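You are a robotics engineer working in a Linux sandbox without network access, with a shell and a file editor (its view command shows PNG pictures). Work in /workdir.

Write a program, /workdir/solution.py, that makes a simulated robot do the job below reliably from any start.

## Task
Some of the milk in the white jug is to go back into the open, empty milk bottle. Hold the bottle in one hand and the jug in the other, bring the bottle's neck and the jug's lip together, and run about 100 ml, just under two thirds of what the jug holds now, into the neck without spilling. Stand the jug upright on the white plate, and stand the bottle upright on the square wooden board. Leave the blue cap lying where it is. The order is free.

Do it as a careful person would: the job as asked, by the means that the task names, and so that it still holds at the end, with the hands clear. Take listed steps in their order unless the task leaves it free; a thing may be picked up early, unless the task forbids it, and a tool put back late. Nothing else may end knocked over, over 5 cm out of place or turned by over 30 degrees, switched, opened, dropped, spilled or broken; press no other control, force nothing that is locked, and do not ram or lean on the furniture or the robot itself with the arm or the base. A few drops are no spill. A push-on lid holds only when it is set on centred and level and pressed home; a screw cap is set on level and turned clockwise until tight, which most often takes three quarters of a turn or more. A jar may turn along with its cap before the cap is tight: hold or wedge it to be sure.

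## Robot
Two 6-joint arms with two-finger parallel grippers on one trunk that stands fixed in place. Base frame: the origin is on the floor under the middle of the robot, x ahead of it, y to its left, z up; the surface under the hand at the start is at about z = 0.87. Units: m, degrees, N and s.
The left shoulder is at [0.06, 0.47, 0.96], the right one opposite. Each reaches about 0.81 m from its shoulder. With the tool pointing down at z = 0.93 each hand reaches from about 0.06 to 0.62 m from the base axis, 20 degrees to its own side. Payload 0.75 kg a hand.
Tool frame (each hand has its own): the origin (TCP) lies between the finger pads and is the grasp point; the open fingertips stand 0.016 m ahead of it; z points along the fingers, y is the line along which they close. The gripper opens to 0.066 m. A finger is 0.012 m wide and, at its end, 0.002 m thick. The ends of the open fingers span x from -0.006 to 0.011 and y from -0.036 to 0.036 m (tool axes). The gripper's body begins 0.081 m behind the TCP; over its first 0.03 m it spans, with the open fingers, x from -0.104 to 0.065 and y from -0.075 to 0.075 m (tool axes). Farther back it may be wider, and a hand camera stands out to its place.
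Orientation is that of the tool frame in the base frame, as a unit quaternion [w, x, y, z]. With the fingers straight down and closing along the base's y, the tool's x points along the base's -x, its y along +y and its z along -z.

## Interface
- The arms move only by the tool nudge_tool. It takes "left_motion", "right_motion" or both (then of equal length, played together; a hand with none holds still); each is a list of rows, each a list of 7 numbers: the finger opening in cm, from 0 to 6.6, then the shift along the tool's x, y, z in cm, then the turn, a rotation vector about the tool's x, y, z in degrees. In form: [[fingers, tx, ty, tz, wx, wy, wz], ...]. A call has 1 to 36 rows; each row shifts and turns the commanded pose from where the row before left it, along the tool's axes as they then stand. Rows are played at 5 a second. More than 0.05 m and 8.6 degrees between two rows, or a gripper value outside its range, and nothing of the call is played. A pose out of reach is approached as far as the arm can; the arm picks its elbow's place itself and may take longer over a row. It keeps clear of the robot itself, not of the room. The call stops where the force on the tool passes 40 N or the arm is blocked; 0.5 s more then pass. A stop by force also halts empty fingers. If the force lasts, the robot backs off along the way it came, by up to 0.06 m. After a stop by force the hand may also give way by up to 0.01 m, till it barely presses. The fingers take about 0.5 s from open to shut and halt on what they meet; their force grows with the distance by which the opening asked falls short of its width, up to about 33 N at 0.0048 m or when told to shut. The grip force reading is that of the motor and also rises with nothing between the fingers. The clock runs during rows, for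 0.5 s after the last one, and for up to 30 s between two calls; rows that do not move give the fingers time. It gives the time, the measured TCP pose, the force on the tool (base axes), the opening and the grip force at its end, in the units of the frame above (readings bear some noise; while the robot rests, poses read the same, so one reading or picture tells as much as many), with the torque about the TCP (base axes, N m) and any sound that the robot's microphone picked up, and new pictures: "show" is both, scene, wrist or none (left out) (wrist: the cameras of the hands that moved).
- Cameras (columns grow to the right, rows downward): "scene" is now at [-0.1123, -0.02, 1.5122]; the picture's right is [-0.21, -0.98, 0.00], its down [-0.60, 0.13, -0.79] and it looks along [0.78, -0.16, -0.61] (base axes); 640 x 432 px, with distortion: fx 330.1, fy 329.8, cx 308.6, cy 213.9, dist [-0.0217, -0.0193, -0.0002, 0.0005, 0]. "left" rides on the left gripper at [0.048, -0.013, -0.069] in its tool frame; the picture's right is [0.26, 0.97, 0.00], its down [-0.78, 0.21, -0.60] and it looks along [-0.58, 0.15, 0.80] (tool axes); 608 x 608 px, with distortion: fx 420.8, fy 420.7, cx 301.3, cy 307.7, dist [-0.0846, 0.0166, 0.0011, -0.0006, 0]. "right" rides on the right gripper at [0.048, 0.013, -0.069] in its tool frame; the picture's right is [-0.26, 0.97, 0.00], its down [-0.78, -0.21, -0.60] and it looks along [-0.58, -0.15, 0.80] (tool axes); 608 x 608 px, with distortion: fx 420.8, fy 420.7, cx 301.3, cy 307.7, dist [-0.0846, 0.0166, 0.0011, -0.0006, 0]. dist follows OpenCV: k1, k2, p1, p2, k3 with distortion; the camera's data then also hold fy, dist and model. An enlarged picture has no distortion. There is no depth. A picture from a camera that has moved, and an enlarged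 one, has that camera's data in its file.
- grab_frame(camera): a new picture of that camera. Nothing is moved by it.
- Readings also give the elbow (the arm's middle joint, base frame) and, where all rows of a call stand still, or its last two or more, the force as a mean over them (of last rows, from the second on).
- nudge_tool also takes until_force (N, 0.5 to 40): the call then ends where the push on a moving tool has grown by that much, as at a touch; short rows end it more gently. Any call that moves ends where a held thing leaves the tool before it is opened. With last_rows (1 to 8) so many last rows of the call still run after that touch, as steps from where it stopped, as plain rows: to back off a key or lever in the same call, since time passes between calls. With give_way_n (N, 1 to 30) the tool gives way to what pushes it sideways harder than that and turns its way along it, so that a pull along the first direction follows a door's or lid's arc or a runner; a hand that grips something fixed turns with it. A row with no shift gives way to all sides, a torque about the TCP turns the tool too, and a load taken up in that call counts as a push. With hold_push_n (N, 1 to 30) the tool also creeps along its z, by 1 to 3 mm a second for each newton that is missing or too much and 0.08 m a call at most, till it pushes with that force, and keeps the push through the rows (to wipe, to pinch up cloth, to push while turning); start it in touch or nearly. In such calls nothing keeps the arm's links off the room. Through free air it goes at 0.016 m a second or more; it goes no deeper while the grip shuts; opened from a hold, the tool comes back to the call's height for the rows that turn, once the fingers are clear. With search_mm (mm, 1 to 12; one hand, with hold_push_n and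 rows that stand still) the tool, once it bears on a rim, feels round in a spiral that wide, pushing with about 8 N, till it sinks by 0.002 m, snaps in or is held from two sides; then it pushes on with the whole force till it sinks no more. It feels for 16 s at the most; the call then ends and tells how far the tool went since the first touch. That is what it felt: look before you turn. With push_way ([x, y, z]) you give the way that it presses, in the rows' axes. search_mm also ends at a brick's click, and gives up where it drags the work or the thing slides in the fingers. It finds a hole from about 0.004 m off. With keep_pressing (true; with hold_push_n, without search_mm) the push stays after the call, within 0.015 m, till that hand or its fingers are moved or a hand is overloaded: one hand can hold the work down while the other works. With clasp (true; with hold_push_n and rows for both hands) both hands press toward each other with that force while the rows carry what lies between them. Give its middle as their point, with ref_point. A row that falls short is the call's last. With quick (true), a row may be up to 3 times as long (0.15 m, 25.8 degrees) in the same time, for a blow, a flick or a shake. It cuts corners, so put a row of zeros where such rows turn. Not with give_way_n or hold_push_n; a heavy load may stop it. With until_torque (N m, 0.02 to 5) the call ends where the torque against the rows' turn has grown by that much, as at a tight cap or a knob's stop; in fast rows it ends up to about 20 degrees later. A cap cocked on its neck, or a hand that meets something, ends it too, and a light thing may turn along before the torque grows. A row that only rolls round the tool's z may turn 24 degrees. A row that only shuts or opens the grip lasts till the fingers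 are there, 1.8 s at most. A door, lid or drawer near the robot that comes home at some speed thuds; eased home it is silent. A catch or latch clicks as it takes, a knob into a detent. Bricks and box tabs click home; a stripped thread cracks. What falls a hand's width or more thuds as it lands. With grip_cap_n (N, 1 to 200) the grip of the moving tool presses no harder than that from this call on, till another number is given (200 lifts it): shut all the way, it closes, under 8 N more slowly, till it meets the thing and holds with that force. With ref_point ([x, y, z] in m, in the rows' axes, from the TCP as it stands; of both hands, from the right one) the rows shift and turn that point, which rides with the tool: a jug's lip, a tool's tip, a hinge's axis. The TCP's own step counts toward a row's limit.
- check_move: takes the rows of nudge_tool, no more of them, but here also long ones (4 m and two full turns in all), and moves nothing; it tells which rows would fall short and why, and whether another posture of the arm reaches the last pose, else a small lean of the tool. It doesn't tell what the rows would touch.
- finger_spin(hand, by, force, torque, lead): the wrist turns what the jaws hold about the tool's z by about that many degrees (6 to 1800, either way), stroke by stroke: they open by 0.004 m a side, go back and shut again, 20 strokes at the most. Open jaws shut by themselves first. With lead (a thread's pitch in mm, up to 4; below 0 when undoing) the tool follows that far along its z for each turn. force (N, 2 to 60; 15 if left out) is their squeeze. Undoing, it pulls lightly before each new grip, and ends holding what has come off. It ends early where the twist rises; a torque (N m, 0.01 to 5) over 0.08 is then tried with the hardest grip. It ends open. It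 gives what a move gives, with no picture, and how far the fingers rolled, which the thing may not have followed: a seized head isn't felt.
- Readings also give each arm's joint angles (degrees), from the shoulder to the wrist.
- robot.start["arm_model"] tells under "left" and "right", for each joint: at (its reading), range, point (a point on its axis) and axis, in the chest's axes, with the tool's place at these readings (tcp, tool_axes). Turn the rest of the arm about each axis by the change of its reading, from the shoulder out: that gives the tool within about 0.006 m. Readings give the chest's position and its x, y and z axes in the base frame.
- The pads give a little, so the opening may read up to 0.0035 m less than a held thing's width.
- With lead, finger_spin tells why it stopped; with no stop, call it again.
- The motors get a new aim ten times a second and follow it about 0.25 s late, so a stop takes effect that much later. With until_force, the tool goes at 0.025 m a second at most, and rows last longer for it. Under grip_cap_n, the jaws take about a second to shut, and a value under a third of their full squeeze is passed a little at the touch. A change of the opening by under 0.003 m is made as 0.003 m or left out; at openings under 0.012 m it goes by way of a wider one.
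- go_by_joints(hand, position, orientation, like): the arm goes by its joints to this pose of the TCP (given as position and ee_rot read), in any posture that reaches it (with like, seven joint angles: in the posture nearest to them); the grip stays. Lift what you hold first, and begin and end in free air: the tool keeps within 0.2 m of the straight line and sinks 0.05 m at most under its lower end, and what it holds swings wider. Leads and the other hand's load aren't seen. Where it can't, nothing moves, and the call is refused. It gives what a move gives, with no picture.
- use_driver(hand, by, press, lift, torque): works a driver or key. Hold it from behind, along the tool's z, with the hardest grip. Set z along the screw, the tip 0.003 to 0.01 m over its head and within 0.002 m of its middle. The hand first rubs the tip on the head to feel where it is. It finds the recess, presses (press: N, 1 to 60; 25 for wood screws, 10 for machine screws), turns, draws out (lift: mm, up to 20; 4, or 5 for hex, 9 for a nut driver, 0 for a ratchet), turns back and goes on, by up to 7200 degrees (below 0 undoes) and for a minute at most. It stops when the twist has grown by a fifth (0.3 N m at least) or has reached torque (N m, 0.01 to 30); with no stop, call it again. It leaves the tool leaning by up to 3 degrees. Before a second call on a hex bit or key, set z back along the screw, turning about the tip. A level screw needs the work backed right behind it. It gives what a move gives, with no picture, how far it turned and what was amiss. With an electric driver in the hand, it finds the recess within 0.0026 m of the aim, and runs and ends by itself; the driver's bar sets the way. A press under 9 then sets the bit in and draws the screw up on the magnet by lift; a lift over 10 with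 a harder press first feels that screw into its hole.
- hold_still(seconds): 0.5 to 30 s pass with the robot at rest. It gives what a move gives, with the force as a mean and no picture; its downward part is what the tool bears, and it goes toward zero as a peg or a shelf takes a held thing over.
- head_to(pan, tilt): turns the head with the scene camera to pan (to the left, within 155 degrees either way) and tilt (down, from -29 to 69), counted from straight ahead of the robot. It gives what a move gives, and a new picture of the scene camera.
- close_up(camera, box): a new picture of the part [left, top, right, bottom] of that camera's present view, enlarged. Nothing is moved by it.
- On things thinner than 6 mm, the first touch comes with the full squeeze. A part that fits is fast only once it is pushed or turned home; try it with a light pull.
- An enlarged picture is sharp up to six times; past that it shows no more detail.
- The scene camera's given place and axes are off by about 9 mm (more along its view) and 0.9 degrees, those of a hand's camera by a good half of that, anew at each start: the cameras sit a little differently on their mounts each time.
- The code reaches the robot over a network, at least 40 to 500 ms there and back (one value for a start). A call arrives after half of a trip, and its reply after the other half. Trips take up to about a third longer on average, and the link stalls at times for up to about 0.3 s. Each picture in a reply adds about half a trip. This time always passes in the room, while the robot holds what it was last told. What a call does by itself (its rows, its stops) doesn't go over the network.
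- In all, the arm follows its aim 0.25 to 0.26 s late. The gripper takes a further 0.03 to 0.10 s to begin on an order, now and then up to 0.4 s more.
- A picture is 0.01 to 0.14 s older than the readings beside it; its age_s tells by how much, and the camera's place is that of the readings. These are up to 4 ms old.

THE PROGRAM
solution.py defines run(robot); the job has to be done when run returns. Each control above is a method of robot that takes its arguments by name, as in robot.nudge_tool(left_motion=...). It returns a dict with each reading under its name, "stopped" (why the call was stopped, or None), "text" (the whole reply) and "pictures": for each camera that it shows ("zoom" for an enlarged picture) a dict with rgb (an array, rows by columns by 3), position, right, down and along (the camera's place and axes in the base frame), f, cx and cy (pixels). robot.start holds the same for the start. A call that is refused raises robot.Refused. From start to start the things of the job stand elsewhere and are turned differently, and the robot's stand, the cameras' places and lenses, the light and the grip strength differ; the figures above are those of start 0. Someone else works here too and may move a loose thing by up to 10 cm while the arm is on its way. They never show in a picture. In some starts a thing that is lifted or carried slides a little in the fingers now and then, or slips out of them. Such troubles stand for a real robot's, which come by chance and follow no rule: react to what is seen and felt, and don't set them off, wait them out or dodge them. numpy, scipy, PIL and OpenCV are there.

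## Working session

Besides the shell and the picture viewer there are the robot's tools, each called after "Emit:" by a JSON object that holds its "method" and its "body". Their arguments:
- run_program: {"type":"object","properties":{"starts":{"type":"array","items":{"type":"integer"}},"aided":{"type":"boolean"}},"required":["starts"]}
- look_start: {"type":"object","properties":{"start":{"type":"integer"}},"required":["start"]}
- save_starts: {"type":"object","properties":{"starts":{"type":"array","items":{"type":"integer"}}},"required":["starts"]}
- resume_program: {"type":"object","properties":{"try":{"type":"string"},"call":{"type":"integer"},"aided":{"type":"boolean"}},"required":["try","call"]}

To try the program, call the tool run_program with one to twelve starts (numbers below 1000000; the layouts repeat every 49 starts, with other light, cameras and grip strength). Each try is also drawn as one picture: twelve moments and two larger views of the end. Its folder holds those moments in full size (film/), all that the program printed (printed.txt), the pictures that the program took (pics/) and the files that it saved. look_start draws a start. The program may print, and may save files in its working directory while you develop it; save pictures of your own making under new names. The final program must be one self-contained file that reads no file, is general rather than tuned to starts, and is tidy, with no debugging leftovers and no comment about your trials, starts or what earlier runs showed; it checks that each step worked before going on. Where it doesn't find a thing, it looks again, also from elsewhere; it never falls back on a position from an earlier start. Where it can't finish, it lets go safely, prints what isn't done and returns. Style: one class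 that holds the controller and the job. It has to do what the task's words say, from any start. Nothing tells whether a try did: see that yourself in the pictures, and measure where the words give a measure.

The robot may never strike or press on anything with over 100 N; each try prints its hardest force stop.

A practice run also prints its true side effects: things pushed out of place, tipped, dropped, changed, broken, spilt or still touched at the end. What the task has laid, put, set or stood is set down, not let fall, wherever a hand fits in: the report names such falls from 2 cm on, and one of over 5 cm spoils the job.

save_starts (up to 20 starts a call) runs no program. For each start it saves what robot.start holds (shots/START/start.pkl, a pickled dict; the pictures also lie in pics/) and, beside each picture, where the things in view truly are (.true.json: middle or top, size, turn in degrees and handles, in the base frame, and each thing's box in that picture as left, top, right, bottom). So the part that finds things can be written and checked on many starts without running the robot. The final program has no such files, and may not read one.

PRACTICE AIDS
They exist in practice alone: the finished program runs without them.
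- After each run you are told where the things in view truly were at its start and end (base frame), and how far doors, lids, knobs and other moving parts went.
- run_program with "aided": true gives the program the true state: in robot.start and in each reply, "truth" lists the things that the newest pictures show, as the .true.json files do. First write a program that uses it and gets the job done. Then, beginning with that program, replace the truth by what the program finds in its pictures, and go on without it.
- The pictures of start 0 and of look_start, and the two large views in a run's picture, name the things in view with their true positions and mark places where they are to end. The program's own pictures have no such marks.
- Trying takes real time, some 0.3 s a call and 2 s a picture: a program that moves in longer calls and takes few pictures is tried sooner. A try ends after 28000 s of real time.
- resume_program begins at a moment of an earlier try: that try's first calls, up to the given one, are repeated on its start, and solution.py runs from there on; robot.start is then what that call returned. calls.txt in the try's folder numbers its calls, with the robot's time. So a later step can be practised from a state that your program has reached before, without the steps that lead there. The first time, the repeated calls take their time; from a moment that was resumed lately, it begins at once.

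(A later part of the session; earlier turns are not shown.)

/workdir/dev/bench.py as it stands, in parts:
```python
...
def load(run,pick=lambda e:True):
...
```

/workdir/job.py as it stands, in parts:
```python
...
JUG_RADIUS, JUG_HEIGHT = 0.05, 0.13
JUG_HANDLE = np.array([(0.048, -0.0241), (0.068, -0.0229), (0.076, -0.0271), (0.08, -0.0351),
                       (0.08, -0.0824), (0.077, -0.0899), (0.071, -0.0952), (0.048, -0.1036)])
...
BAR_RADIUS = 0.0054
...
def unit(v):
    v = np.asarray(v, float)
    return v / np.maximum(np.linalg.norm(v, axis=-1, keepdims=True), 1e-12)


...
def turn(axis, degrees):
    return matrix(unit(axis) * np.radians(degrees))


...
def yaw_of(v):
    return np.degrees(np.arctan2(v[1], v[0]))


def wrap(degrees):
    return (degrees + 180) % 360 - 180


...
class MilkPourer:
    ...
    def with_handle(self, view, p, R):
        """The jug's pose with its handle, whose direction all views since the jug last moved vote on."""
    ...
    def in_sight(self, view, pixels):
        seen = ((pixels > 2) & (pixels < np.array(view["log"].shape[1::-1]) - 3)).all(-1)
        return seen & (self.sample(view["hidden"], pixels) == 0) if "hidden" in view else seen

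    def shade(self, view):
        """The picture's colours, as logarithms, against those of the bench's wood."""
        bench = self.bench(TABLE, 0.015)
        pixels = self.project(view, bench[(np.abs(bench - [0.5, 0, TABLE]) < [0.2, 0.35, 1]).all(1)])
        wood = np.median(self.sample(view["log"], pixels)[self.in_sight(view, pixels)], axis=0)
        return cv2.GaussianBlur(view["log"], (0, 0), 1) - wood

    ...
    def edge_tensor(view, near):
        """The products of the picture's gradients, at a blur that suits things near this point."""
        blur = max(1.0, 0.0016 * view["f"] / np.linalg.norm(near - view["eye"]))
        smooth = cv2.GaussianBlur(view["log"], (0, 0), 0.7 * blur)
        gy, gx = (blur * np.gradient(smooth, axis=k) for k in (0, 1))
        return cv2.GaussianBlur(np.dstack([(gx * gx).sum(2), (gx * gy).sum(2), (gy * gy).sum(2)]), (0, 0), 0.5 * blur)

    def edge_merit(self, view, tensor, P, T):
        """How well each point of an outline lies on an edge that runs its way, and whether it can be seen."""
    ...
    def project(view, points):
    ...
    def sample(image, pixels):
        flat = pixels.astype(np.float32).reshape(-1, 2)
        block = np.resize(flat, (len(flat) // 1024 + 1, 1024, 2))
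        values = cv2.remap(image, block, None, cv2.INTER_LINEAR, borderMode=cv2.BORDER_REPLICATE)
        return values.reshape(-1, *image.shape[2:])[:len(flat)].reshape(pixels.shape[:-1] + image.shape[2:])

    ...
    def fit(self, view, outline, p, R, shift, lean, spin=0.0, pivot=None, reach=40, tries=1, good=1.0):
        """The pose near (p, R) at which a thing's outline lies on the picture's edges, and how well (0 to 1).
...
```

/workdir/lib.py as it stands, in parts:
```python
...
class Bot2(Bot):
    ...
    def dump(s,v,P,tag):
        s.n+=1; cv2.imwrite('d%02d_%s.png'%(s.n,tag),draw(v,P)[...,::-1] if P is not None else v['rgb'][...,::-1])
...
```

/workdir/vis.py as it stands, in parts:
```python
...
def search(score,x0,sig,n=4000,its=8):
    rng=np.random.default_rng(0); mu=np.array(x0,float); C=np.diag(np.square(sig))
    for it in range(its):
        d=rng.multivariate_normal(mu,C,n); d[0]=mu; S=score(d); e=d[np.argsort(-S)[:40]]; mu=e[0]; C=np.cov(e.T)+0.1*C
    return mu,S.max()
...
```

```bash
cd /workdir && python3 -c "
import cv2,numpy as np
fs=['f001_002_jug','f010_015_jug','f019_022_jug','f022_035_jug','f031_039_jug','f051_076_jug']
ims=[cv2.resize(cv2.imread('runs/041_start146/%s.jpg'%f),(600,500)) for f in fs]
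cv2.imwrite('/tmp/a.png',np.vstack([np.hstack(ims[:3]),np.hstack(ims[3:])]))"; cat dev/run.py | head -120; cat dev/handle3.py | head -60
```

```text
import sys; sys.path.insert(0,'/workdir'); sys.path.insert(0,'/workdir/dev')
from util import draw
import pickle, numpy as np, cv2, traceback
import job; from job import *
np.set_printoptions(precision=4,suppress=True,linewidth=200)
job.PATIENCE=3
NAMES=dict(jug='plastic water jug',bottle='milk bottle',plate='side plate',board='veneered panel')
class D(MilkPourer):
    "debug: trace.txt gets everything, stdout only what the job prints"
    quiet=True; dry=False
    def __init__(s,robot):
        s.n=0; s.truth={}; s.f=open('trace.txt','w'); s.k=0; s.see(robot.start); s.views=[]; s.log=[robot.start]
        super().__init__(robot); s.quiet=False
    def t(s,*a): print('%3d %5.1f'%(s.n,s.state['time']),*a,file=s.f,flush=True)
    def see(s,r):
        for t in r.get('truth',[]) or []: s.truth[t['name']]=t
    def tr(s,k):
        t=s.truth.get(NAMES[k]); return '' if t is None else 'T %s %s %s'%(t['centre'],t['yaw'],t['tilt'])
    def call(s,c,**k):
        r=super().call(c,**k); s.n+=1; s.see(r); s.log.append(r)
        for l in r.get('text','').split('\n'):
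            if 'out of reach' in l or 'sound' in l or 'clear of' in l: s.t('   !',l[:200]); print('   !',s.n,l[:120])
        if r.get('stopped'): s.t('   ! STOP',r['stopped']); print('   ! STOP',s.n,r['stopped'][:150])
        if c=='nudge_tool':
            h='left' if 'left_motion' in k else 'right'; s.t('    mv',h[0],len(k[h+'_motion']),np.round(s.pose(h)[0],4),np.round(s.joints(h)).astype(int),'w',r[h+'_width'],'F',r[h+'_wrist_force'])
        return r
    def fit(s,v,o,p,R,*a,**k):
        out=super().fit(v,o,p,R,*a,**k)
        if not s.quiet:
            name=o.__name__.replace('_outline',''); P=out[0]+o(out[1].T@(v['eye']-out[0]))[0]@out[1].T; who=sys._getframe(1).f_code.co_name
            im=draw(v,P); cv2.putText(im,'%d %s %.2f'%(s.n,name,out[2]),(5,22),0,0.7,(255,255,0),2); cv2.imwrite('f%03d_%03d_%s.jpg'%(s.k,s.n,name),im[...,::-1],[1,80])
            s.views.append((s.k,s.n,name,who,dict({k:x for k,x in v.items() if k not in('log','rgb','hidden')},**({'mask':cv2.imencode('.png',v['hidden'])[1]} if 'hidden' in v else {})),p,R,a,k,out,s.state['left_width'],s.state['right_width']))
            s.t('  fit%d'%s.k,who,name,'%.2f'%out[2],out[0],'d',np.round(1000*(out[0]-p),1),'tilt %.1f yaw %.0f'%(tilt_of(out[1]),yaw_of(out[1][:,0])),s.tr(dict(neck='bottle',body='jug',tilted='jug').get(name,name))); s.k+=1
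        return out
    def colour_share(s,v,t,P):
        o=super().colour_share(v,t,P)
        if len(P)==1: s.t('  colour',t,o)
        return o
    def learn(s,t,p,R):
        m=s.seen[t]-p; o=super().learn(t,p,R); e=s.arm[HAND_FOR[t]]['error']; s.t('  learn',t,'miss',np.round(1000*m),'%.1f'%tilt_of(R),'-> ',np.round(1000*(s.seen[t]-o[0])),np.round(e[:6],1),np.round(1000*e[6:])); return o
    def milk_edge(s,v,p,R):
        e=super().milk_edge(v,p,R); s.t('  edge %.1f sharp %.3f V %.1f'%(1000*e[0],e[1],s.volume(e[0],tilt_of(R)))); return e
    def track_lip(s,w):
        r=super().track_lip(w); s.t('  lip',r,np.round(1000*turn(UP,-POUR_YAW)@(s.lowest(*s.held('right'))-s.held('left')[0]),1),'tilt %.1f'%tilt_of(s.held('right')[1])); return r
    def run_out(s,a,b):
        s.t('run_out',a,b)
        if s.dry:
            for short,spare,widths in ((8,0.006,(0.005,)),(5,0.002,(0.003,0.006))):
                s.lip_over_neck(a-short,spare,step=0.005,angle=1.5); s.track_lip(widths)
            s.lip_over_neck(60,0.008,step=0.005,angle=2); print('full %.0f'%s.full); s.full+=100; return
        return super().run_out(a,b)
for name in 'leave_loop put_back lift_bottle withdraw take_jug turn_jug jug_aside stand_jug take_bottle stand_bottle pour gauge find give_up'.split():
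    def wrapf(name):
        def f(s,*a,**k):
            s.t(name,*[x for x in a if isinstance(x,str)])
            try: return getattr(MilkPourer,name)(s,*a,**k)
            except RuntimeError as e: s.t('  EXC',name,e); raise
        return f
    setattr(D,name,wrapf(name))
class Replay:
    "answers the first calls from a recorded try, the later ones from the robot"
    def __init__(s,robot,run,n):
        s.robot=robot; s.log=pickle.load(open('/workdir/runs/%s/log.pkl'%run,'rb'))[:n+1]; s.start=s.log.pop(0); s.Refused=robot.Refused
    def __getattr__(s,c): return lambda **k: s.log.pop(0) if s.log else getattr(s.robot,c)(**k)
def go(robot,dry=False,replay=None,cls=None):
    D.dry=dry; d=(cls or D)(Replay(robot,*replay) if replay else robot)
    try: d.run()
    finally: pickle.dump(d.views,open('views.pkl','wb')); pickle.dump(d.log,open('log.pkl','wb'))
import pickle,numpy as np,sys
sys.path.insert(0,'/workdir'); from job import wrap
B=pickle.load(open('/workdir/dev/handles.pkl','rb')); yaws=np.arange(-180,180,2)
for cam in('zoom','right'):
  for off,pen,pw in((.35,2,1),(.45,1,1),(.5,1,1),(.55,.5,1),(.25,1,2),(.3,.5,2),(.15,1,3),(.2,.5,3)):
    bad=[];n=0;hid=[]
    for b in B:
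        if b['cam']!=cam: continue
        n+=1; m=np.array([(x**pw-off).sum()-pen*(len(x)>0) for x in b['M']])-np.abs(wrap(yaws-b['away']))/200; k=m.argmax(); e=wrap(yaws[k]-b['true'])
        if len(b['M'][k])==0: hid.append(abs(int(e)))
        elif abs(e)>10: bad.append('%s/%d:%d(%.1f)'%(b['run'].replace('_start','_'),b['k'],e,m[k]))
    print(cam,n,off,pen,pw,'hidden',len(hid),sorted(hid)[-6:],'bad',len(bad),bad[:5])
```

View /tmp/a.png

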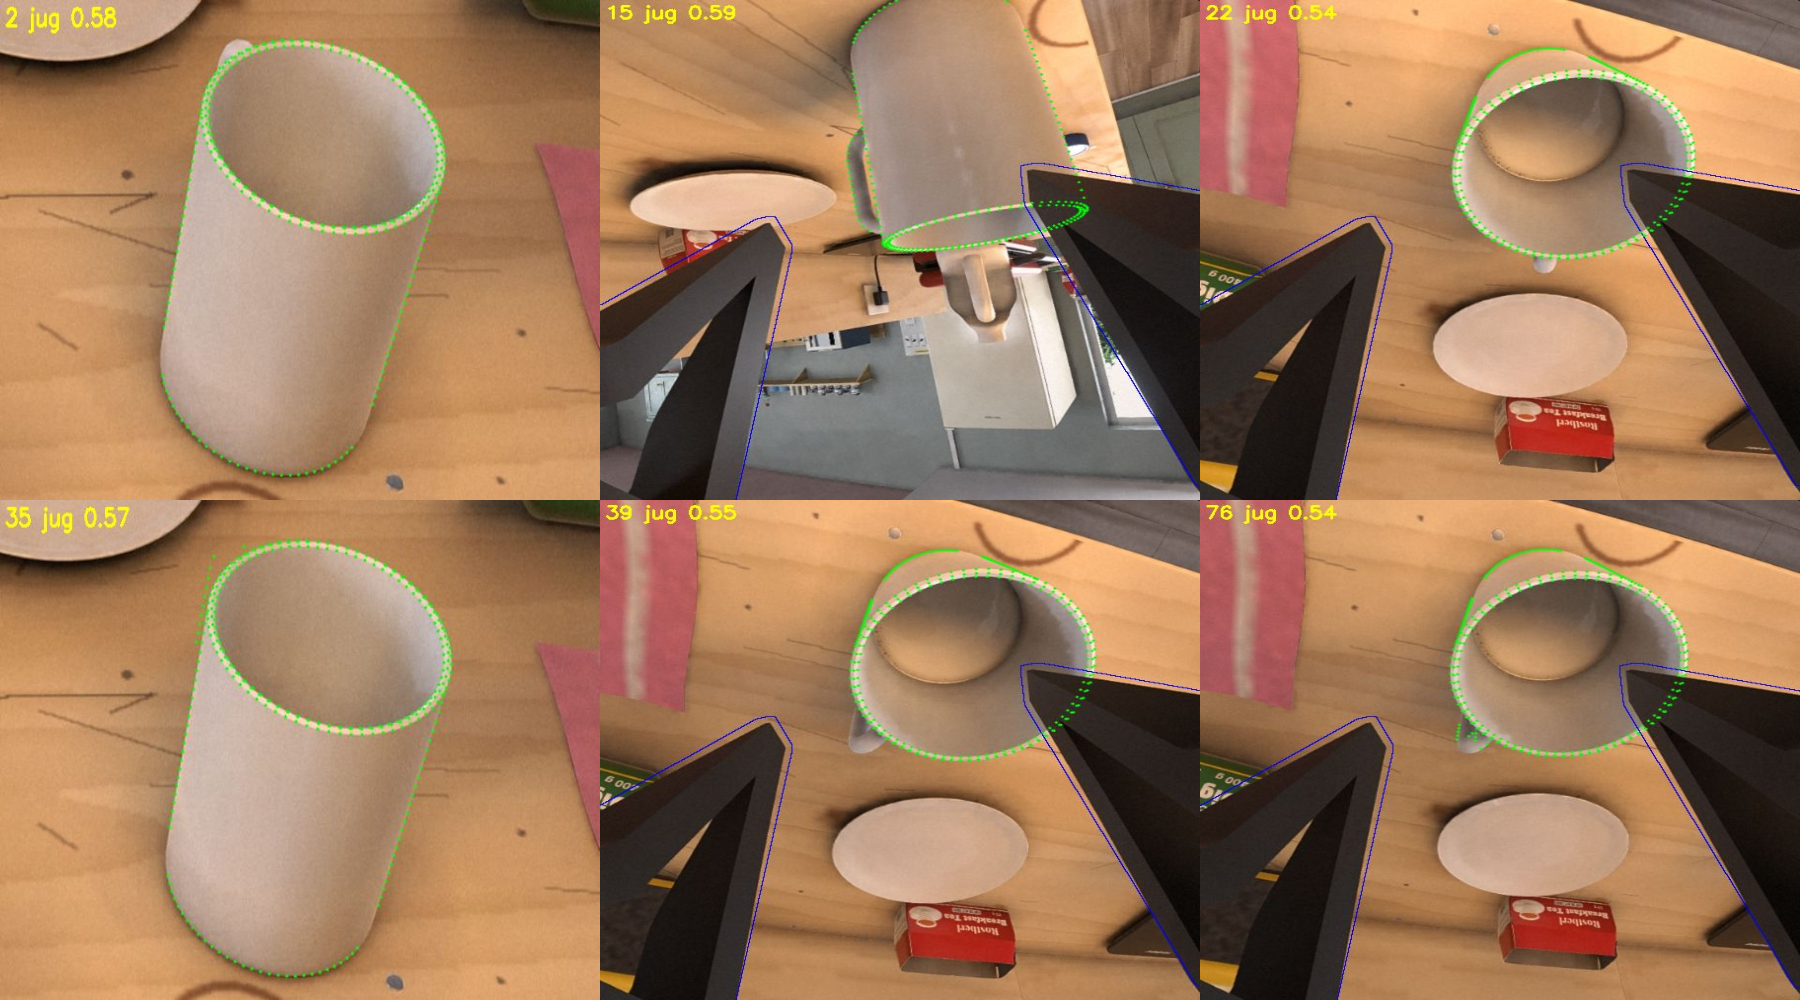

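```bash
cd /workdir && cat dev/handle2.py; cat dev/util.py | head -60; ls runs | wc -l; nproc
```

```text
import sys,re; sys.path.insert(0,'/workdir/dev')
from bench import *
from multiprocessing import Pool
def one(d):
    T={}
    for l in open(d+'/trace.txt'):
        m=re.search(r'fit(\d+) with_handle.*\] (\S+) (\S+)$',l)
        if m: T[int(m[1])]=float(m[2])
    out=[]; prev=None
    try: E=list(load(d,lambda e:e['who']=='with_handle' and e['k'] in T))
    except Exception as x: return []
    for e in E:
        v,p,R=e['v'],e['p'],e['R']; key=(e['cam'],round(T[e['k']]/3),tuple(np.round(v['eye'],2)))
        if key==prev: continue
        prev=key; yaws=np.arange(-180,180,2); tensor=c.edge_tensor(v,p); M=[]
        for yaw in yaws:
            Q=R@turn(UP,yaw-yaw_of(R[:,0])); P,Tt=c.handle_outline(Q.T@(v['eye']-p))
            m,s=c.edge_merit(v,tensor,p+P@Q.T,Tt@Q.T) if len(P) else (np.zeros(0),np.zeros(0,bool))
            M.append(m[s])
        out.append(dict(run=e['run'],k=e['k'],cam=e['cam'],true=T[e['k']],M=M,away=yaw_of(p-v['eye']),got=yaw_of(e['out'][1][:,0]),eye=v['eye']))
    return out
if __name__=='__main__':
    D=sorted(glob.glob('/workdir/runs/02[5-7]_*')+glob.glob('/workdir/runs/03[0-25]_*')+glob.glob('/workdir/runs/040_*'))
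    with Pool(4) as P: B=sum(P.map(one,D),[])
    pickle.dump(B,open('/workdir/dev/handles.pkl','wb')); print(len(B))
import sys; sys.path.insert(0,'/workdir'); sys.path.insert(0,'/workdir/dev')
import pickle, json, time, glob, numpy as np, cv2
from PIL import Image
from core import *
np.set_printoptions(precision=4,suppress=True,linewidth=200)
def draw(v,P,img=None,col=(0,255,0)):
    img=v['rgb'].copy() if img is None else img
    if 'hidden' in v and img is not None: img[cv2.morphologyEx(v['hidden'],cv2.MORPH_GRADIENT,np.ones((2,2)))>0]=(0,0,255)
    for u in Core.project(v,P).reshape(-1,2):
        if np.abs(u).max()<5000: cv2.circle(img,tuple(int(round(a*8)) for a in u),7,col,-1,cv2.LINE_AA,3)
    return img
def over(v,o,p,R,**k): return draw(v,p+o(R.T@(v['eye']-p))[0]@R.T,**k)
def sheet(ims,cols,sc=1,out='/workdir/dev/v.png'):
    ims=[cv2.resize(i,None,fx=sc,fy=sc,interpolation=cv2.INTER_AREA) for i in ims]; h=max(i.shape[0] for i in ims); w=max(i.shape[1] for i in ims)
    M=np.zeros((h*((len(ims)+cols-1)//cols),w*cols,3),np.uint8)
    for k,i in enumerate(ims): M[k//cols*h:k//cols*h+i.shape[0],k%cols*w:k%cols*w+i.shape[1]]=i
    Image.fromarray(M).save(out)
def truth(s): return {t['name']:t for t in json.load(open(f'/workdir/shots/{s%49}/pics/000_scene.true.json'))['things']}
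def jugpose(J): R=turn(UP,J['yaw'])@turn([0,1,0],-J['tilt']); return np.array(J['centre'])+R@[-0.0184,0,0.065],R
def plot(x,ys,w=400,h=260,title='',grid=5):
    im=np.full((h,w,3),255,np.uint8); ys=np.atleast_2d(ys); lo,hi=ys.min(),ys.max()+1e-9
    X=lambda a:((np.asarray(a)-x[0])/(x[-1]-x[0])*(w-1))
    for g in np.arange(np.ceil(x[0]/grid)*grid,x[-1],grid):
        cv2.line(im,(int(X(g)),0),(int(X(g)),h),(220,220,220)); 
        if round(g/grid)%2==0: cv2.putText(im,'%g'%g,(int(X(g))-8,h-3),0,0.35,(0,0,0))
    for y,col in zip(ys,[(220,0,0),(0,150,0),(0,0,220),(0,0,0),(200,0,200)]*9):
        cv2.polylines(im,[np.c_[X(x),(h-15)-(y-lo)/(hi-lo)*(h-30)].round().astype(np.int32)],False,col,1,cv2.LINE_AA)
    cv2.putText(im,'%s  %.2f..%.2f'%(title,lo,hi),(3,12),0,0.45,(0,0,0)); return im
100
2
```

```bash
cd /workdir && cat dev/bench.py; cat > dev/handle5.py <<'E'
# dataset: raw point-wise merits with the clearance of each point from the body's silhouette
import sys,re; sys.path.insert(0,'/workdir/dev')
from bench import *
from multiprocessing import Pool
def outline(eye,side_r=BAR_RADIUS):
    corners=np.insert(JUG_HANDLE,1,0,axis=1)
    lengths=np.r_[0,np.cumsum(np.linalg.norm(np.diff(corners,axis=0),axis=1))]
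    stations=np.linspace(0.008,lengths[-1]-0.008,24)
    behind,middle,ahead=(np.column_stack([np.interp(stations+d,lengths,c) for c in corners.T]) for d in(-0.004,0,0.004))
    along=unit(ahead-behind); P=[];T=[];C=[];A=[]
    for side in(-1,1):
        edge=middle+side*side_r*unit(np.cross(along,eye-middle))
        sight=edge+np.linspace(0,0.2,40)[:,None,None]*unit(eye-edge)
        x,y,z=np.moveaxis(sight,-1,0)
        clear=np.maximum(np.hypot(x,y)-JUG_RADIUS,np.abs(z+JUG_HEIGHT/2)-JUG_HEIGHT/2).min(0)
        P.append(edge);T.append(along);C.append(clear);A.append(np.abs((along*unit(eye-middle)).sum(1)))
    return np.vstack(P),np.vstack(T),np.hstack(C),np.hstack(A)
def one(d):
    T={}
    for l in open(d+'/trace.txt'):
        m=re.search(r'fit(\d+) with_handle.*\] (\S+) (\S+)$',l)
        if m: T[int(m[1])]=float(m[2])
    out=[]; prev=None
    try: E=list(load(d,lambda e:e['who']=='with_handle' and e['k'] in T))
    except Exception as x: return []
    for e in E:
        v,p,R=e['v'],e['p'],e['R']; key=(e['cam'],round(T[e['k']]/3),tuple(np.round(v['eye'],2)))
        if key==prev: continue
        prev=key; out.append(dict(run=e['run'],k=e['k'],cam=e['cam'],true=T[e['k']],away=yaw_of(p-v['eye']),p=p,R=R,v={k:x for k,x in v.items() if k!='log'}))
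    return out
if __name__=='__main__':
    D=sorted(glob.glob('/workdir/runs/02[5-7]_*')+glob.glob('/workdir/runs/03[0-25]_*')+glob.glob('/workdir/runs/04[01]_*'))
    with Pool(2) as P: B=sum(P.map(one,D),[])
    pickle.dump(B,open('/tmp/hv.pkl','wb')); print(len(B))
E
time python3 dev/handle5.py; ls -la /tmp/hv.pkl
```

```text
"offline benchmark of job.fit on recorded views"
import sys; sys.path.insert(0,'/workdir'); sys.path.insert(0,'/workdir/dev')
import pickle,glob,os,time,numpy as np,cv2
from PIL import Image
from util import draw,sheet,over
from job import *
np.set_printoptions(precision=4,suppress=True,linewidth=200)
c=MilkPourer.__new__(MilkPourer)
def picture(run,n):
    m=sum(l.split()[3] in('grab_frame','close_up','head_to') for l in open(run+'/calls.txt').readlines()[:n] if len(l.split())>3)
    f=sorted(glob.glob(run+'/pics/*.png'))[2+m]; return np.array(Image.open(f).convert('RGB')),f.split('_')[-1][:-4]
def load(run,pick=lambda e:True):
    "yields dict per recorded fit"
    run='/workdir/runs/'+run if '/' not in run else run
    for k,n,name,who,v,p,R,a,kw,out,*w in pickle.load(open(run+'/views.pkl','rb')):
        e=dict(run=run.split('/')[-1],k=k,n=n,name=name,who=who,p=p,R=R,a=a,kw=kw,out=out)
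        if not pick(e): continue
        rgb,cam=picture(run,n); v=dict(v,rgb=rgb,log=np.log(rgb.astype(np.float32)+6))
        if 'mask' in v: v['hidden']=cv2.imdecode(v['mask'],0)
        e.update(v=v,cam=cam,o=getattr(c,name+'_outline')); yield e
def old(run):
    run='/workdir/runs/'+run; log=pickle.load(open(run+'/log.pkl','rb')); S=pickle.load(open('/workdir/dev/state.pkl','rb'))
    for n,name,v,P,p,R,a,kw,out in pickle.load(open(run+'/fits.pkl','rb')):
        cam,pic=list(log[n]['pictures'].items())[0]; v=dict(v,rgb=pic['rgb'],log=np.log(pic['rgb'].astype(np.float32)+6))
        if cam!='zoom':
            c.state=[r for r in log[:n+1] if 'left_position' in r][-1]; hp,hR=c.pose(cam); c.mount={cam:(hR.T@(v['eye']-hp),hR.T@v['axes'])}; v=c.hand_view(cam,pic)
        yield dict(run=run.split('/')[-1],k=n,n=n,name=name,who='',p=p,R=R,a=a,kw=kw,out=out,v=v,cam=cam,o=getattr(c,name+'_outline'))
if __name__=='__main__':
    B=[e for e in old('016_start32') if e['out'][2]>0.44 and e['n'] not in (34,32)]+[e for e in old('020_start32') if e['n'] in (6,14,26)]
    for e in load('022_start0',lambda e:e['k'] in (44,46,3)): B.append(e)
    for e in B:
        v=e['v']; d=np.linalg.norm(e['out'][0]-v['eye']); z=e['cam']=='zoom'
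        e['sig']=(0.008,2,2,50) if z else (0.01,3,2,100) if d>0.15 else (0.005,2,1.5,70)
    pickle.dump(B if 0 else [{k:x for k,x in e.items() if k!='o'} for e in B],open('/workdir/dev/bench.pkl','wb')); print(len(B))
310
-rw-r--r-- 1 agent agent 387350231 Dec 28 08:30 /tmp/hv.pkl
real	0m4.208s
user	0m5.733s
sys	0m1.551s
```

```bash
cd /workdir && cat > dev/handle6.py <<'E'
import sys; sys.path.insert(0,'/workdir/dev')
from handle5 import *
yaws=np.arange(-180,180,2)
def feat(b):
    v=dict(b['v']); v['log']=np.log(v['rgb'].astype(np.float32)+6); p,R=b['p'],b['R']
    tensor=c.edge_tensor(v,p); sh=c.shade(v); pale=(sh[...,2]-sh[...,0]).astype(np.float32); F=[]
    for yaw in yaws:
        Q=R@turn(UP,yaw-yaw_of(R[:,0])); eye=Q.T@(v['eye']-p)
        P,T,C,A=outline(eye); m,s=c.edge_merit(v,tensor,p+P@Q.T,T@Q.T)
        P0,_,C0,A0=outline(eye,0); uv=c.project(v,p+P0[:24]@Q.T)
        F.append((m,s,C,A,c.sample(pale,uv),c.in_sight(v,uv),C0[:24]))
    return dict({k:x for k,x in b.items() if k!='v'},F=[np.array(x) for x in zip(*F)])
if __name__=='__main__':
    B=pickle.load(open('/tmp/hv.pkl','rb'))
    with Pool(2) as P: B=P.map(feat,B)
    pickle.dump(B,open('/tmp/hf.pkl','wb'))
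E
time python3 dev/handle6.py
cat > dev/handle7.py <<'E'
import pickle,numpy as np,sys
from scipy.ndimage import maximum_filter1d,gaussian_filter1d
sys.path.insert(0,'/workdir'); from job import wrap
B=pickle.load(open('/tmp/hf.pkl','rb')); yaws=np.arange(-180,180,2)
def score(b,off=.45,clr=.002,pen=1,cw=0,c0=.5,cclr=0.002,lo=.08,w=.1):
    m,s,C,A,pale,s0,C0=b['F']; ok=s&(C>clr)&(A<.85); e=((m-off)*ok).sum(1)-pen*ok.any(1)
    ok0=s0&(C0>cclr); match=np.clip((pale-lo)/w,0,1)
    return e+cw*((match-c0)*ok0).sum(1), ok.sum(1)
def test(**k):
    bad=[];badh=[];marg=[];n=0;hid=[]
    for b in B:
        m,cnt=score(b,**k)
        if b['cam']=='zoom':
            H=m; t=m+0.1*gaussian_filter1d(np.clip(m,-1,0),15,mode='wrap'); j=t.argmax(); e=wrap(yaws[j]-b['true'])
            if cnt[j]==0: hid.append(abs(int(e)))
            elif abs(e)>10: badh.append('%s/%d:%d(%.1f)'%(b['run'].replace('_start','_'),b['k'],e,m[j]))
            continue
        m=m+maximum_filter1d(H,9,mode='wrap'); m=m+0.1*gaussian_filter1d(np.clip(m,-1,0),15,mode='wrap'); n+=1; j=m.argmax(); e=wrap(yaws[j]-b['true']); near=np.abs(wrap(yaws-b['true']))<16
        marg.append(m[near].max()-m[~near].max())
        if abs(e)>8: bad.append('%s/%d:%d(%.1f,%d)'%(b['run'].replace('_start','_'),b['k'],e,m[j],cnt[j]))
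    print(k,'\n  head bad',len(badh),badh[:5],'hid',len(hid),sorted(hid)[-5:],'\n  hand',n,'bad',len(bad),bad[:5],np.sort(marg)[:10].round(1))
if __name__=='__main__':
    test(); test(clr=.003); test(clr=.004)
    for cw in(.5,1,2): test(cw=cw)
    test(cw=1,c0=.7); test(cw=1,c0=.9); test(cw=2,c0=.8,off=.35)
    for cam in('zoom','right'):
        x=[np.median(b['F'][4][j][ok]) for b in B if b['cam']==cam for j in [np.abs(wrap(yaws-b['true'])).argmin()] for ok in [b['F'][5][j]&(b['F'][6][j]>.002)] if ok.sum()>2]
        print(cam,np.percentile(x,[0,2,5,10,50,90]).round(2))
E
python3 dev/handle7.py
```

```text
{} 
  head bad 5 ['026_9/55:76(2.6)', '035_136/126:77(1.8)', '040_143/18:-150(1.2)', '041_146/22:43(0.7)', '041_146/46:39(0.2)'] hid 100 [38, 38, 38, 38, 38] 
  hand 113 bad 3 ['027_12/30:78(-0.1,0)', '030_12/30:62(-0.1,0)', '041_146/31:45(0.6,0)'] [-2.7 -2.5 -1.6  0.   0.2  1.1  1.3  1.8  2.   2.1]
{'clr': 0.003} 
  head bad 2 ['040_143/18:-150(1.2)', '041_143/6:-138(0.9)'] hid 106 [38, 38, 38, 38, 38] 
  hand 113 bad 5 ['027_12/30:56(-0.0,0)', '030_12/30:56(-0.0,0)', '040_143/36:29(-0.1,0)', '040_143/50:23(-0.1,0)', '041_146/31:39(-0.1,0)'] [-2.6 -2.1 -1.  -0.5 -0.5  0.2  0.2  0.4  0.5  1.5]
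{'clr': 0.004} 
  head bad 5 ['040_143/1:-138(0.9)', '040_143/6:-138(0.9)', '040_143/18:-150(1.2)', '041_143/1:-138(0.3)', '041_143/6:-138(0.9)'] hid 113 [38, 39, 40, 40, 42] 
  hand 113 bad 8 ['026_21/13:-9(14.3,0)', '027_12/30:54(-0.0,0)', '030_12/30:54(-0.0,0)', '040_143/36:27(-0.1,0)', '040_143/50:23(-0.1,0)'] [-1.6 -1.3 -0.5 -0.5 -0.3 -0.2 -0.1  0.   0.1  0.6]
{'cw': 0.5} 
  head bad 24 ['026_9/55:76(2.6)', '027_44/47:179(0.3)', '030_9/124:-177(1.8)', '031_3/13:-167(0.2)', '032_19/1:175(1.2)'] hid 86 [38, 38, 38, 38, 38] 
  hand 113 bad 1 ['040_143/50:165(1.2,20)'] [-0.3  0.2  0.3  1.   1.   1.1  1.2  1.9  1.9  2. ]
{'cw': 1} 
  head bad 97 ['026_21/60:151(5.2)', '026_31/16:174(5.6)', '026_47/53:-179(3.1)', '026_5/53:168(2.9)', '026_9/16:-164(3.3)'] hid 25 [24, 27, 27, 32, 32] 
  hand 113 bad 10 ['027_12/21:84(-2.0,0)', '030_12/21:84(-2.0,0)', '031_18/28:66(-1.6,0)', '040_143/22:-150(13.4,23)', '040_143/36:169(12.3,20)'] [-9.6 -9.1 -8.1 -7.9 -7.4 -4.  -3.9 -2.5 -1.6 -0.7]
{'cw': 2} 
  head bad 130 ['026_21/60:151(16.0)', '026_31/16:174(17.6)', '026_31/52:-138(16.4)', '026_47/17:159(4.8)', '026_47/53:-179(14.9)'] hid 3 [4, 13, 24] 
  hand 113 bad 43 ['026_5/23:60(0.3,0)', '026_9/20:148(7.9,0)', '027_12/10:109(6.2,0)', '027_12/21:-176(7.1,0)', '027_12/37:141(6.5,0)'] [-28.1 -27.7 -26.2 -26.1 -26.  -25.9 -23.6 -22.4 -19.3 -18. ]
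{'cw': 1, 'c0': 0.7} 
  head bad 34 ['026_21/60:151(0.4)', '026_31/16:174(0.8)', '026_9/55:76(2.6)', '027_44/47:179(1.5)', '030_9/124:-177(3.0)'] hid 77 [38, 38, 38, 38, 38] 
  hand 113 bad 17 ['026_5/23:56(-2.5,0)', '027_12/21:84(-2.0,0)', '027_12/37:41(-2.0,0)', '027_44/17:46(-1.6,0)', '030_12/21:84(-2.0,0)'] [-8.7 -7.3 -6.4 -5.5 -3.4 -3.  -2.8 -2.8 -2.6 -1.8]
{'cw': 1, 'c0': 0.9} 
  head bad 10 ['026_9/55:76(2.6)', '032_74/109:90(3.4)', '035_136/126:77(1.8)', '040_143/1:-138(3.3)', '040_143/6:-138(3.3)'] hid 102 [38, 38, 38, 43, 43] 
  hand 113 bad 32 ['026_5/13:115(-0.1,0)', '026_5/23:56(-2.5,0)', '027_12/21:84(-2.0,0)', '027_12/37:41(-2.0,0)', '027_44/17:46(-1.6,0)'] [-13.5 -12.1 -11.2 -10.3  -8.2  -7.8  -7.6  -7.6  -7.4  -6.6]
{'cw': 2, 'c0': 0.8, 'off': 0.35} 
  head bad 106 ['026_21/60:151(6.0)', '026_31/16:174(6.4)', '026_31/52:-172(5.8)', '026_47/53:-179(4.7)', '026_5/53:168(4.7)'] hid 20 [23, 24, 27, 27, 43] 
  hand 113 bad 47 ['026_21/20:30(0.3,0)', '026_31/18:36(-2.1,0)', '026_5/13:115(-0.1,0)', '026_5/23:56(-2.1,0)', '026_9/20:146(-2.3,0)'] [-25.6 -24.3 -23.4 -22.5 -20.  -19.5 -19.  -17.6 -16.9 -16.4]
zoom [-0.    0.03  0.04  0.08  0.27  0.41]
right [-0.13 -0.09 -0.03 -0.    0.1   0.38]
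real	0m22.369s
user	0m41.413s
sys	0m2.370s
```

```bash
cd /workdir && cat > dev/handle8.py <<'E'
import sys; sys.path.insert(0,'/workdir/dev')
from handle7 import *
def test2(h,k):
    bad=[];badh=[];marg=[];n=0;hid=[]
    for b in B:
        if b['cam']=='zoom':
            m,cnt=score(b,**h); H=m; t=m+0.1*gaussian_filter1d(np.clip(m,-1,0),15,mode='wrap'); j=t.argmax(); e=wrap(yaws[j]-b['true'])
            if cnt[j]==0: hid.append(abs(int(e)))
            elif abs(e)>10: badh.append('%s/%d:%d(%.1f)'%(b['run'].replace('_start','_'),b['k'],e,m[j]))
            continue
        m,cnt=score(b,**k); m=m+maximum_filter1d(H,9,mode='wrap'); m=m+0.1*gaussian_filter1d(np.clip(m,-1,0),15,mode='wrap'); n+=1; j=m.argmax(); e=wrap(yaws[j]-b['true']); near=np.abs(wrap(yaws-b['true']))<16
        marg.append(m[near].max()-m[~near].max())
        if abs(e)>8: bad.append('%s/%d:%d(%.1f,%d)'%(b['run'].replace('_start','_'),b['k'],e,m[j],cnt[j]))
    print(h,k,'| head',len(badh),badh[:3],'hid',len(hid),sorted(hid)[-2:],'| hand',len(bad),bad[:3],np.sort(marg)[:7].round(1))
for clr in(.002,.0025,.003):
  for off,pen in((.45,1),(.45,2),(.4,1),(.35,1),(.35,.5)):
    test2(dict(clr=clr,off=.45,pen=max(pen,1)),dict(clr=clr,off=off,pen=pen))
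for b in B:
    if (b['run'],b['k']) in(('027_start12',30),('041_start146',31),('041_start146',19)):
        j=np.abs(wrap(yaws-b['true'])).argmin(); m,s,C,A=[x[j] for x in b['F'][:4]]; ok=s&(C>0.002)
        print(b['run'],b['true'],m[ok].round(2),A[ok].round(2),(1000*C[ok]).round())
E
python3 dev/handle8.py
```

```text
{'clr': 0.002, 'off': 0.45, 'pen': 1} {'clr': 0.002, 'off': 0.45, 'pen': 1} | head 5 ['026_9/55:76(2.6)', '035_136/126:77(1.8)', '040_143/18:-150(1.2)'] hid 100 [38, 38] | hand 3 ['027_12/30:78(-0.1,0)', '030_12/30:62(-0.1,0)', '041_146/31:45(0.6,0)'] [-2.7 -2.5 -1.6  0.   0.2  1.1  1.3]
{'clr': 0.002, 'off': 0.45, 'pen': 2} {'clr': 0.002, 'off': 0.45, 'pen': 2} | head 3 ['026_9/55:76(1.6)', '035_136/126:77(0.8)', '040_143/18:-150(0.2)'] hid 108 [40, 40] | hand 4 ['027_12/30:78(-0.1,0)', '030_12/30:62(-0.1,0)', '041_146/31:43(-0.1,0)'] [-3.7 -3.5 -2.  -0.7  0.   1.1  1.3]
{'clr': 0.002, 'off': 0.45, 'pen': 1} {'clr': 0.002, 'off': 0.4, 'pen': 1} | head 5 ['026_9/55:76(2.6)', '035_136/126:77(1.8)', '040_143/18:-150(1.2)'] hid 100 [38, 38] | hand 3 ['027_12/30:78(-0.1,0)', '030_12/30:62(-0.1,0)', '041_146/31:45(0.6,0)'] [-2.2 -2.  -1.1  0.1  0.8  1.1  1.3]
{'clr': 0.002, 'off': 0.45, 'pen': 1} {'clr': 0.002, 'off': 0.35, 'pen': 1} | head 5 ['026_9/55:76(2.6)', '035_136/126:77(1.8)', '040_143/18:-150(1.2)'] hid 100 [38, 38] | hand 3 ['027_12/30:78(-0.1,0)', '030_12/30:62(-0.1,0)', '041_146/31:43(0.6,0)'] [-1.6 -1.4 -0.6  0.1  1.1  1.3  1.4]
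{'clr': 0.002, 'off': 0.45, 'pen': 1} {'clr': 0.002, 'off': 0.35, 'pen': 0.5} | head 5 ['026_9/55:76(2.6)', '035_136/126:77(1.8)', '040_143/18:-150(1.2)'] hid 100 [38, 38] | hand 4 ['027_12/30:78(-0.1,0)', '030_12/30:62(-0.1,0)', '031_18/21:10(-0.9,1)'] [-1.1 -0.9 -0.1  0.6  1.1  1.3  1.9]
{'clr': 0.0025, 'off': 0.45, 'pen': 1} {'clr': 0.0025, 'off': 0.45, 'pen': 1} | head 2 ['040_143/18:-150(1.2)', '041_143/6:-138(0.9)'] hid 106 [38, 38] | hand 7 ['026_21/13:-9(14.3,0)', '027_12/14:9(-0.1,0)', '027_12/30:58(-0.0,0)'] [-2.7 -2.6 -1.  -1.  -0.2  0.8  1.2]
{'clr': 0.0025, 'off': 0.45, 'pen': 2} {'clr': 0.0025, 'off': 0.45, 'pen': 2} | head 1 ['040_143/18:-150(0.2)'] hid 114 [40, 40] | hand 8 ['026_21/13:-9(13.3,0)', '027_12/14:9(-1.1,0)', '027_12/30:58(-0.0,0)'] [-3.7 -3.6 -2.  -2.  -1.2 -0.2  0.9]
{'clr': 0.0025, 'off': 0.45, 'pen': 1} {'clr': 0.0025, 'off': 0.4, 'pen': 1} | head 2 ['040_143/18:-150(1.2)', '041_143/6:-138(0.9)'] hid 106 [38, 38] | hand 6 ['026_21/13:-9(14.3,0)', '027_12/14:9(-0.1,0)', '027_12/30:58(-0.0,0)'] [-2.2 -2.  -0.5 -0.5  0.3  1.3  1.5]
{'clr': 0.0025, 'off': 0.45, 'pen': 1} {'clr': 0.0025, 'off': 0.35, 'pen': 1} | head 2 ['040_143/18:-150(1.2)', '041_143/6:-138(0.9)'] hid 106 [38, 38] | hand 5 ['026_21/13:-9(14.3,0)', '027_12/14:9(-0.1,0)', '027_12/30:58(-0.0,0)'] [-1.7 -1.5 -0.   0.   0.8  1.5  1.9]
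{'clr': 0.0025, 'off': 0.45, 'pen': 1} {'clr': 0.0025, 'off': 0.35, 'pen': 0.5} | head 2 ['040_143/18:-150(1.2)', '041_143/6:-138(0.9)'] hid 106 [38, 38] | hand 3 ['026_21/13:-9(14.3,0)', '027_12/30:58(-0.0,0)', '030_12/30:56(-0.0,0)'] [-1.2 -1.   0.5  0.5  1.3  1.5  1.7]
{'clr': 0.003, 'off': 0.45, 'pen': 1} {'clr': 0.003, 'off': 0.45, 'pen': 1} | head 2 ['040_143/18:-150(1.2)', '041_143/6:-138(0.9)'] hid 106 [38, 38] | hand 5 ['027_12/30:56(-0.0,0)', '030_12/30:56(-0.0,0)', '040_143/36:29(-0.1,0)'] [-2.6 -2.1 -1.  -0.5 -0.5  0.2  0.2]
{'clr': 0.003, 'off': 0.45, 'pen': 2} {'clr': 0.003, 'off': 0.45, 'pen': 2} | head 1 ['040_143/18:-150(0.2)'] hid 114 [40, 40] | hand 10 ['027_12/30:56(-0.0,0)', '030_12/30:56(-0.0,0)', '032_76/15:9(-0.7,0)'] [-3.6 -3.1 -2.  -1.5 -1.5 -0.8 -0.8]
{'clr': 0.003, 'off': 0.45, 'pen': 1} {'clr': 0.003, 'off': 0.4, 'pen': 1} | head 2 ['040_143/18:-150(1.2)', '041_143/6:-138(0.9)'] hid 106 [38, 38] | hand 5 ['027_12/30:56(-0.0,0)', '030_12/30:56(-0.0,0)', '040_143/36:29(-0.1,0)'] [-2.2 -1.8 -0.5 -0.2 -0.1  0.6  0.6]
{'clr': 0.003, 'off': 0.45, 'pen': 1} {'clr': 0.003, 'off': 0.35, 'pen': 1} | head 2 ['040_143/18:-150(1.2)', '041_143/6:-138(0.9)'] hid 106 [38, 38] | hand 2 ['027_12/30:56(-0.0,0)', '030_12/30:56(-0.0,0)'] [-1.8 -1.5  0.   0.2  0.4  0.9  0.9]
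{'clr': 0.003, 'off': 0.45, 'pen': 1} {'clr': 0.003, 'off': 0.35, 'pen': 0.5} | head 2 ['040_143/18:-150(1.2)', '041_143/6:-138(0.9)'] hid 106 [38, 38] | hand 2 ['027_12/30:56(-0.0,0)', '030_12/30:56(-0.0,0)'] [-1.3 -1.   0.5  0.7  0.9  1.1  1.4]
027_start12 -78.0 [0.37 0.   0.76 0.91 0.8  0.78 0.   0.   0.68 0.74 0.13 0.   0.82 0.78
 0.73 0.   0.   0.   0.   0.  ] [0.5  0.75 0.88 0.96 0.94 0.85 0.84 0.84 0.85 0.85 0.86 0.86 0.5  0.75
 0.88 0.96 0.94 0.85 0.84 0.84] [ 4.  6.  9. 11. 10.  8.  8.  7.  5.  4.  4.  3.  3.  4.  6.  5.  4.  4.
  4.  3.]
041_start146 11.0 [0.92 0.86 0.9  0.86 0.  ] [0.84 0.95 0.98 0.93 0.95] [2. 4. 6. 4. 2.]
041_start146 -27.0 [0.66 0.9  0.9  0.84 0.73 0.73 0.66 0.81 0.79 0.79 0.78 0.25 0.   0.
 0.   0.78 0.65 0.   0.   0.   0.   0.   0.  ] [0.48 0.73 0.87 0.95 0.93 0.85 0.84 0.84 0.85 0.86 0.86 0.87 0.87 0.87
 0.48 0.73 0.87 0.95 0.93 0.85 0.84 0.84 0.85] [ 4.  7. 10. 11. 11.  9.  8.  8.  7.  6.  4.  4.  4.  3.  4.  5.  6.  6.
  5.  5.  4.  4.  2.]
```

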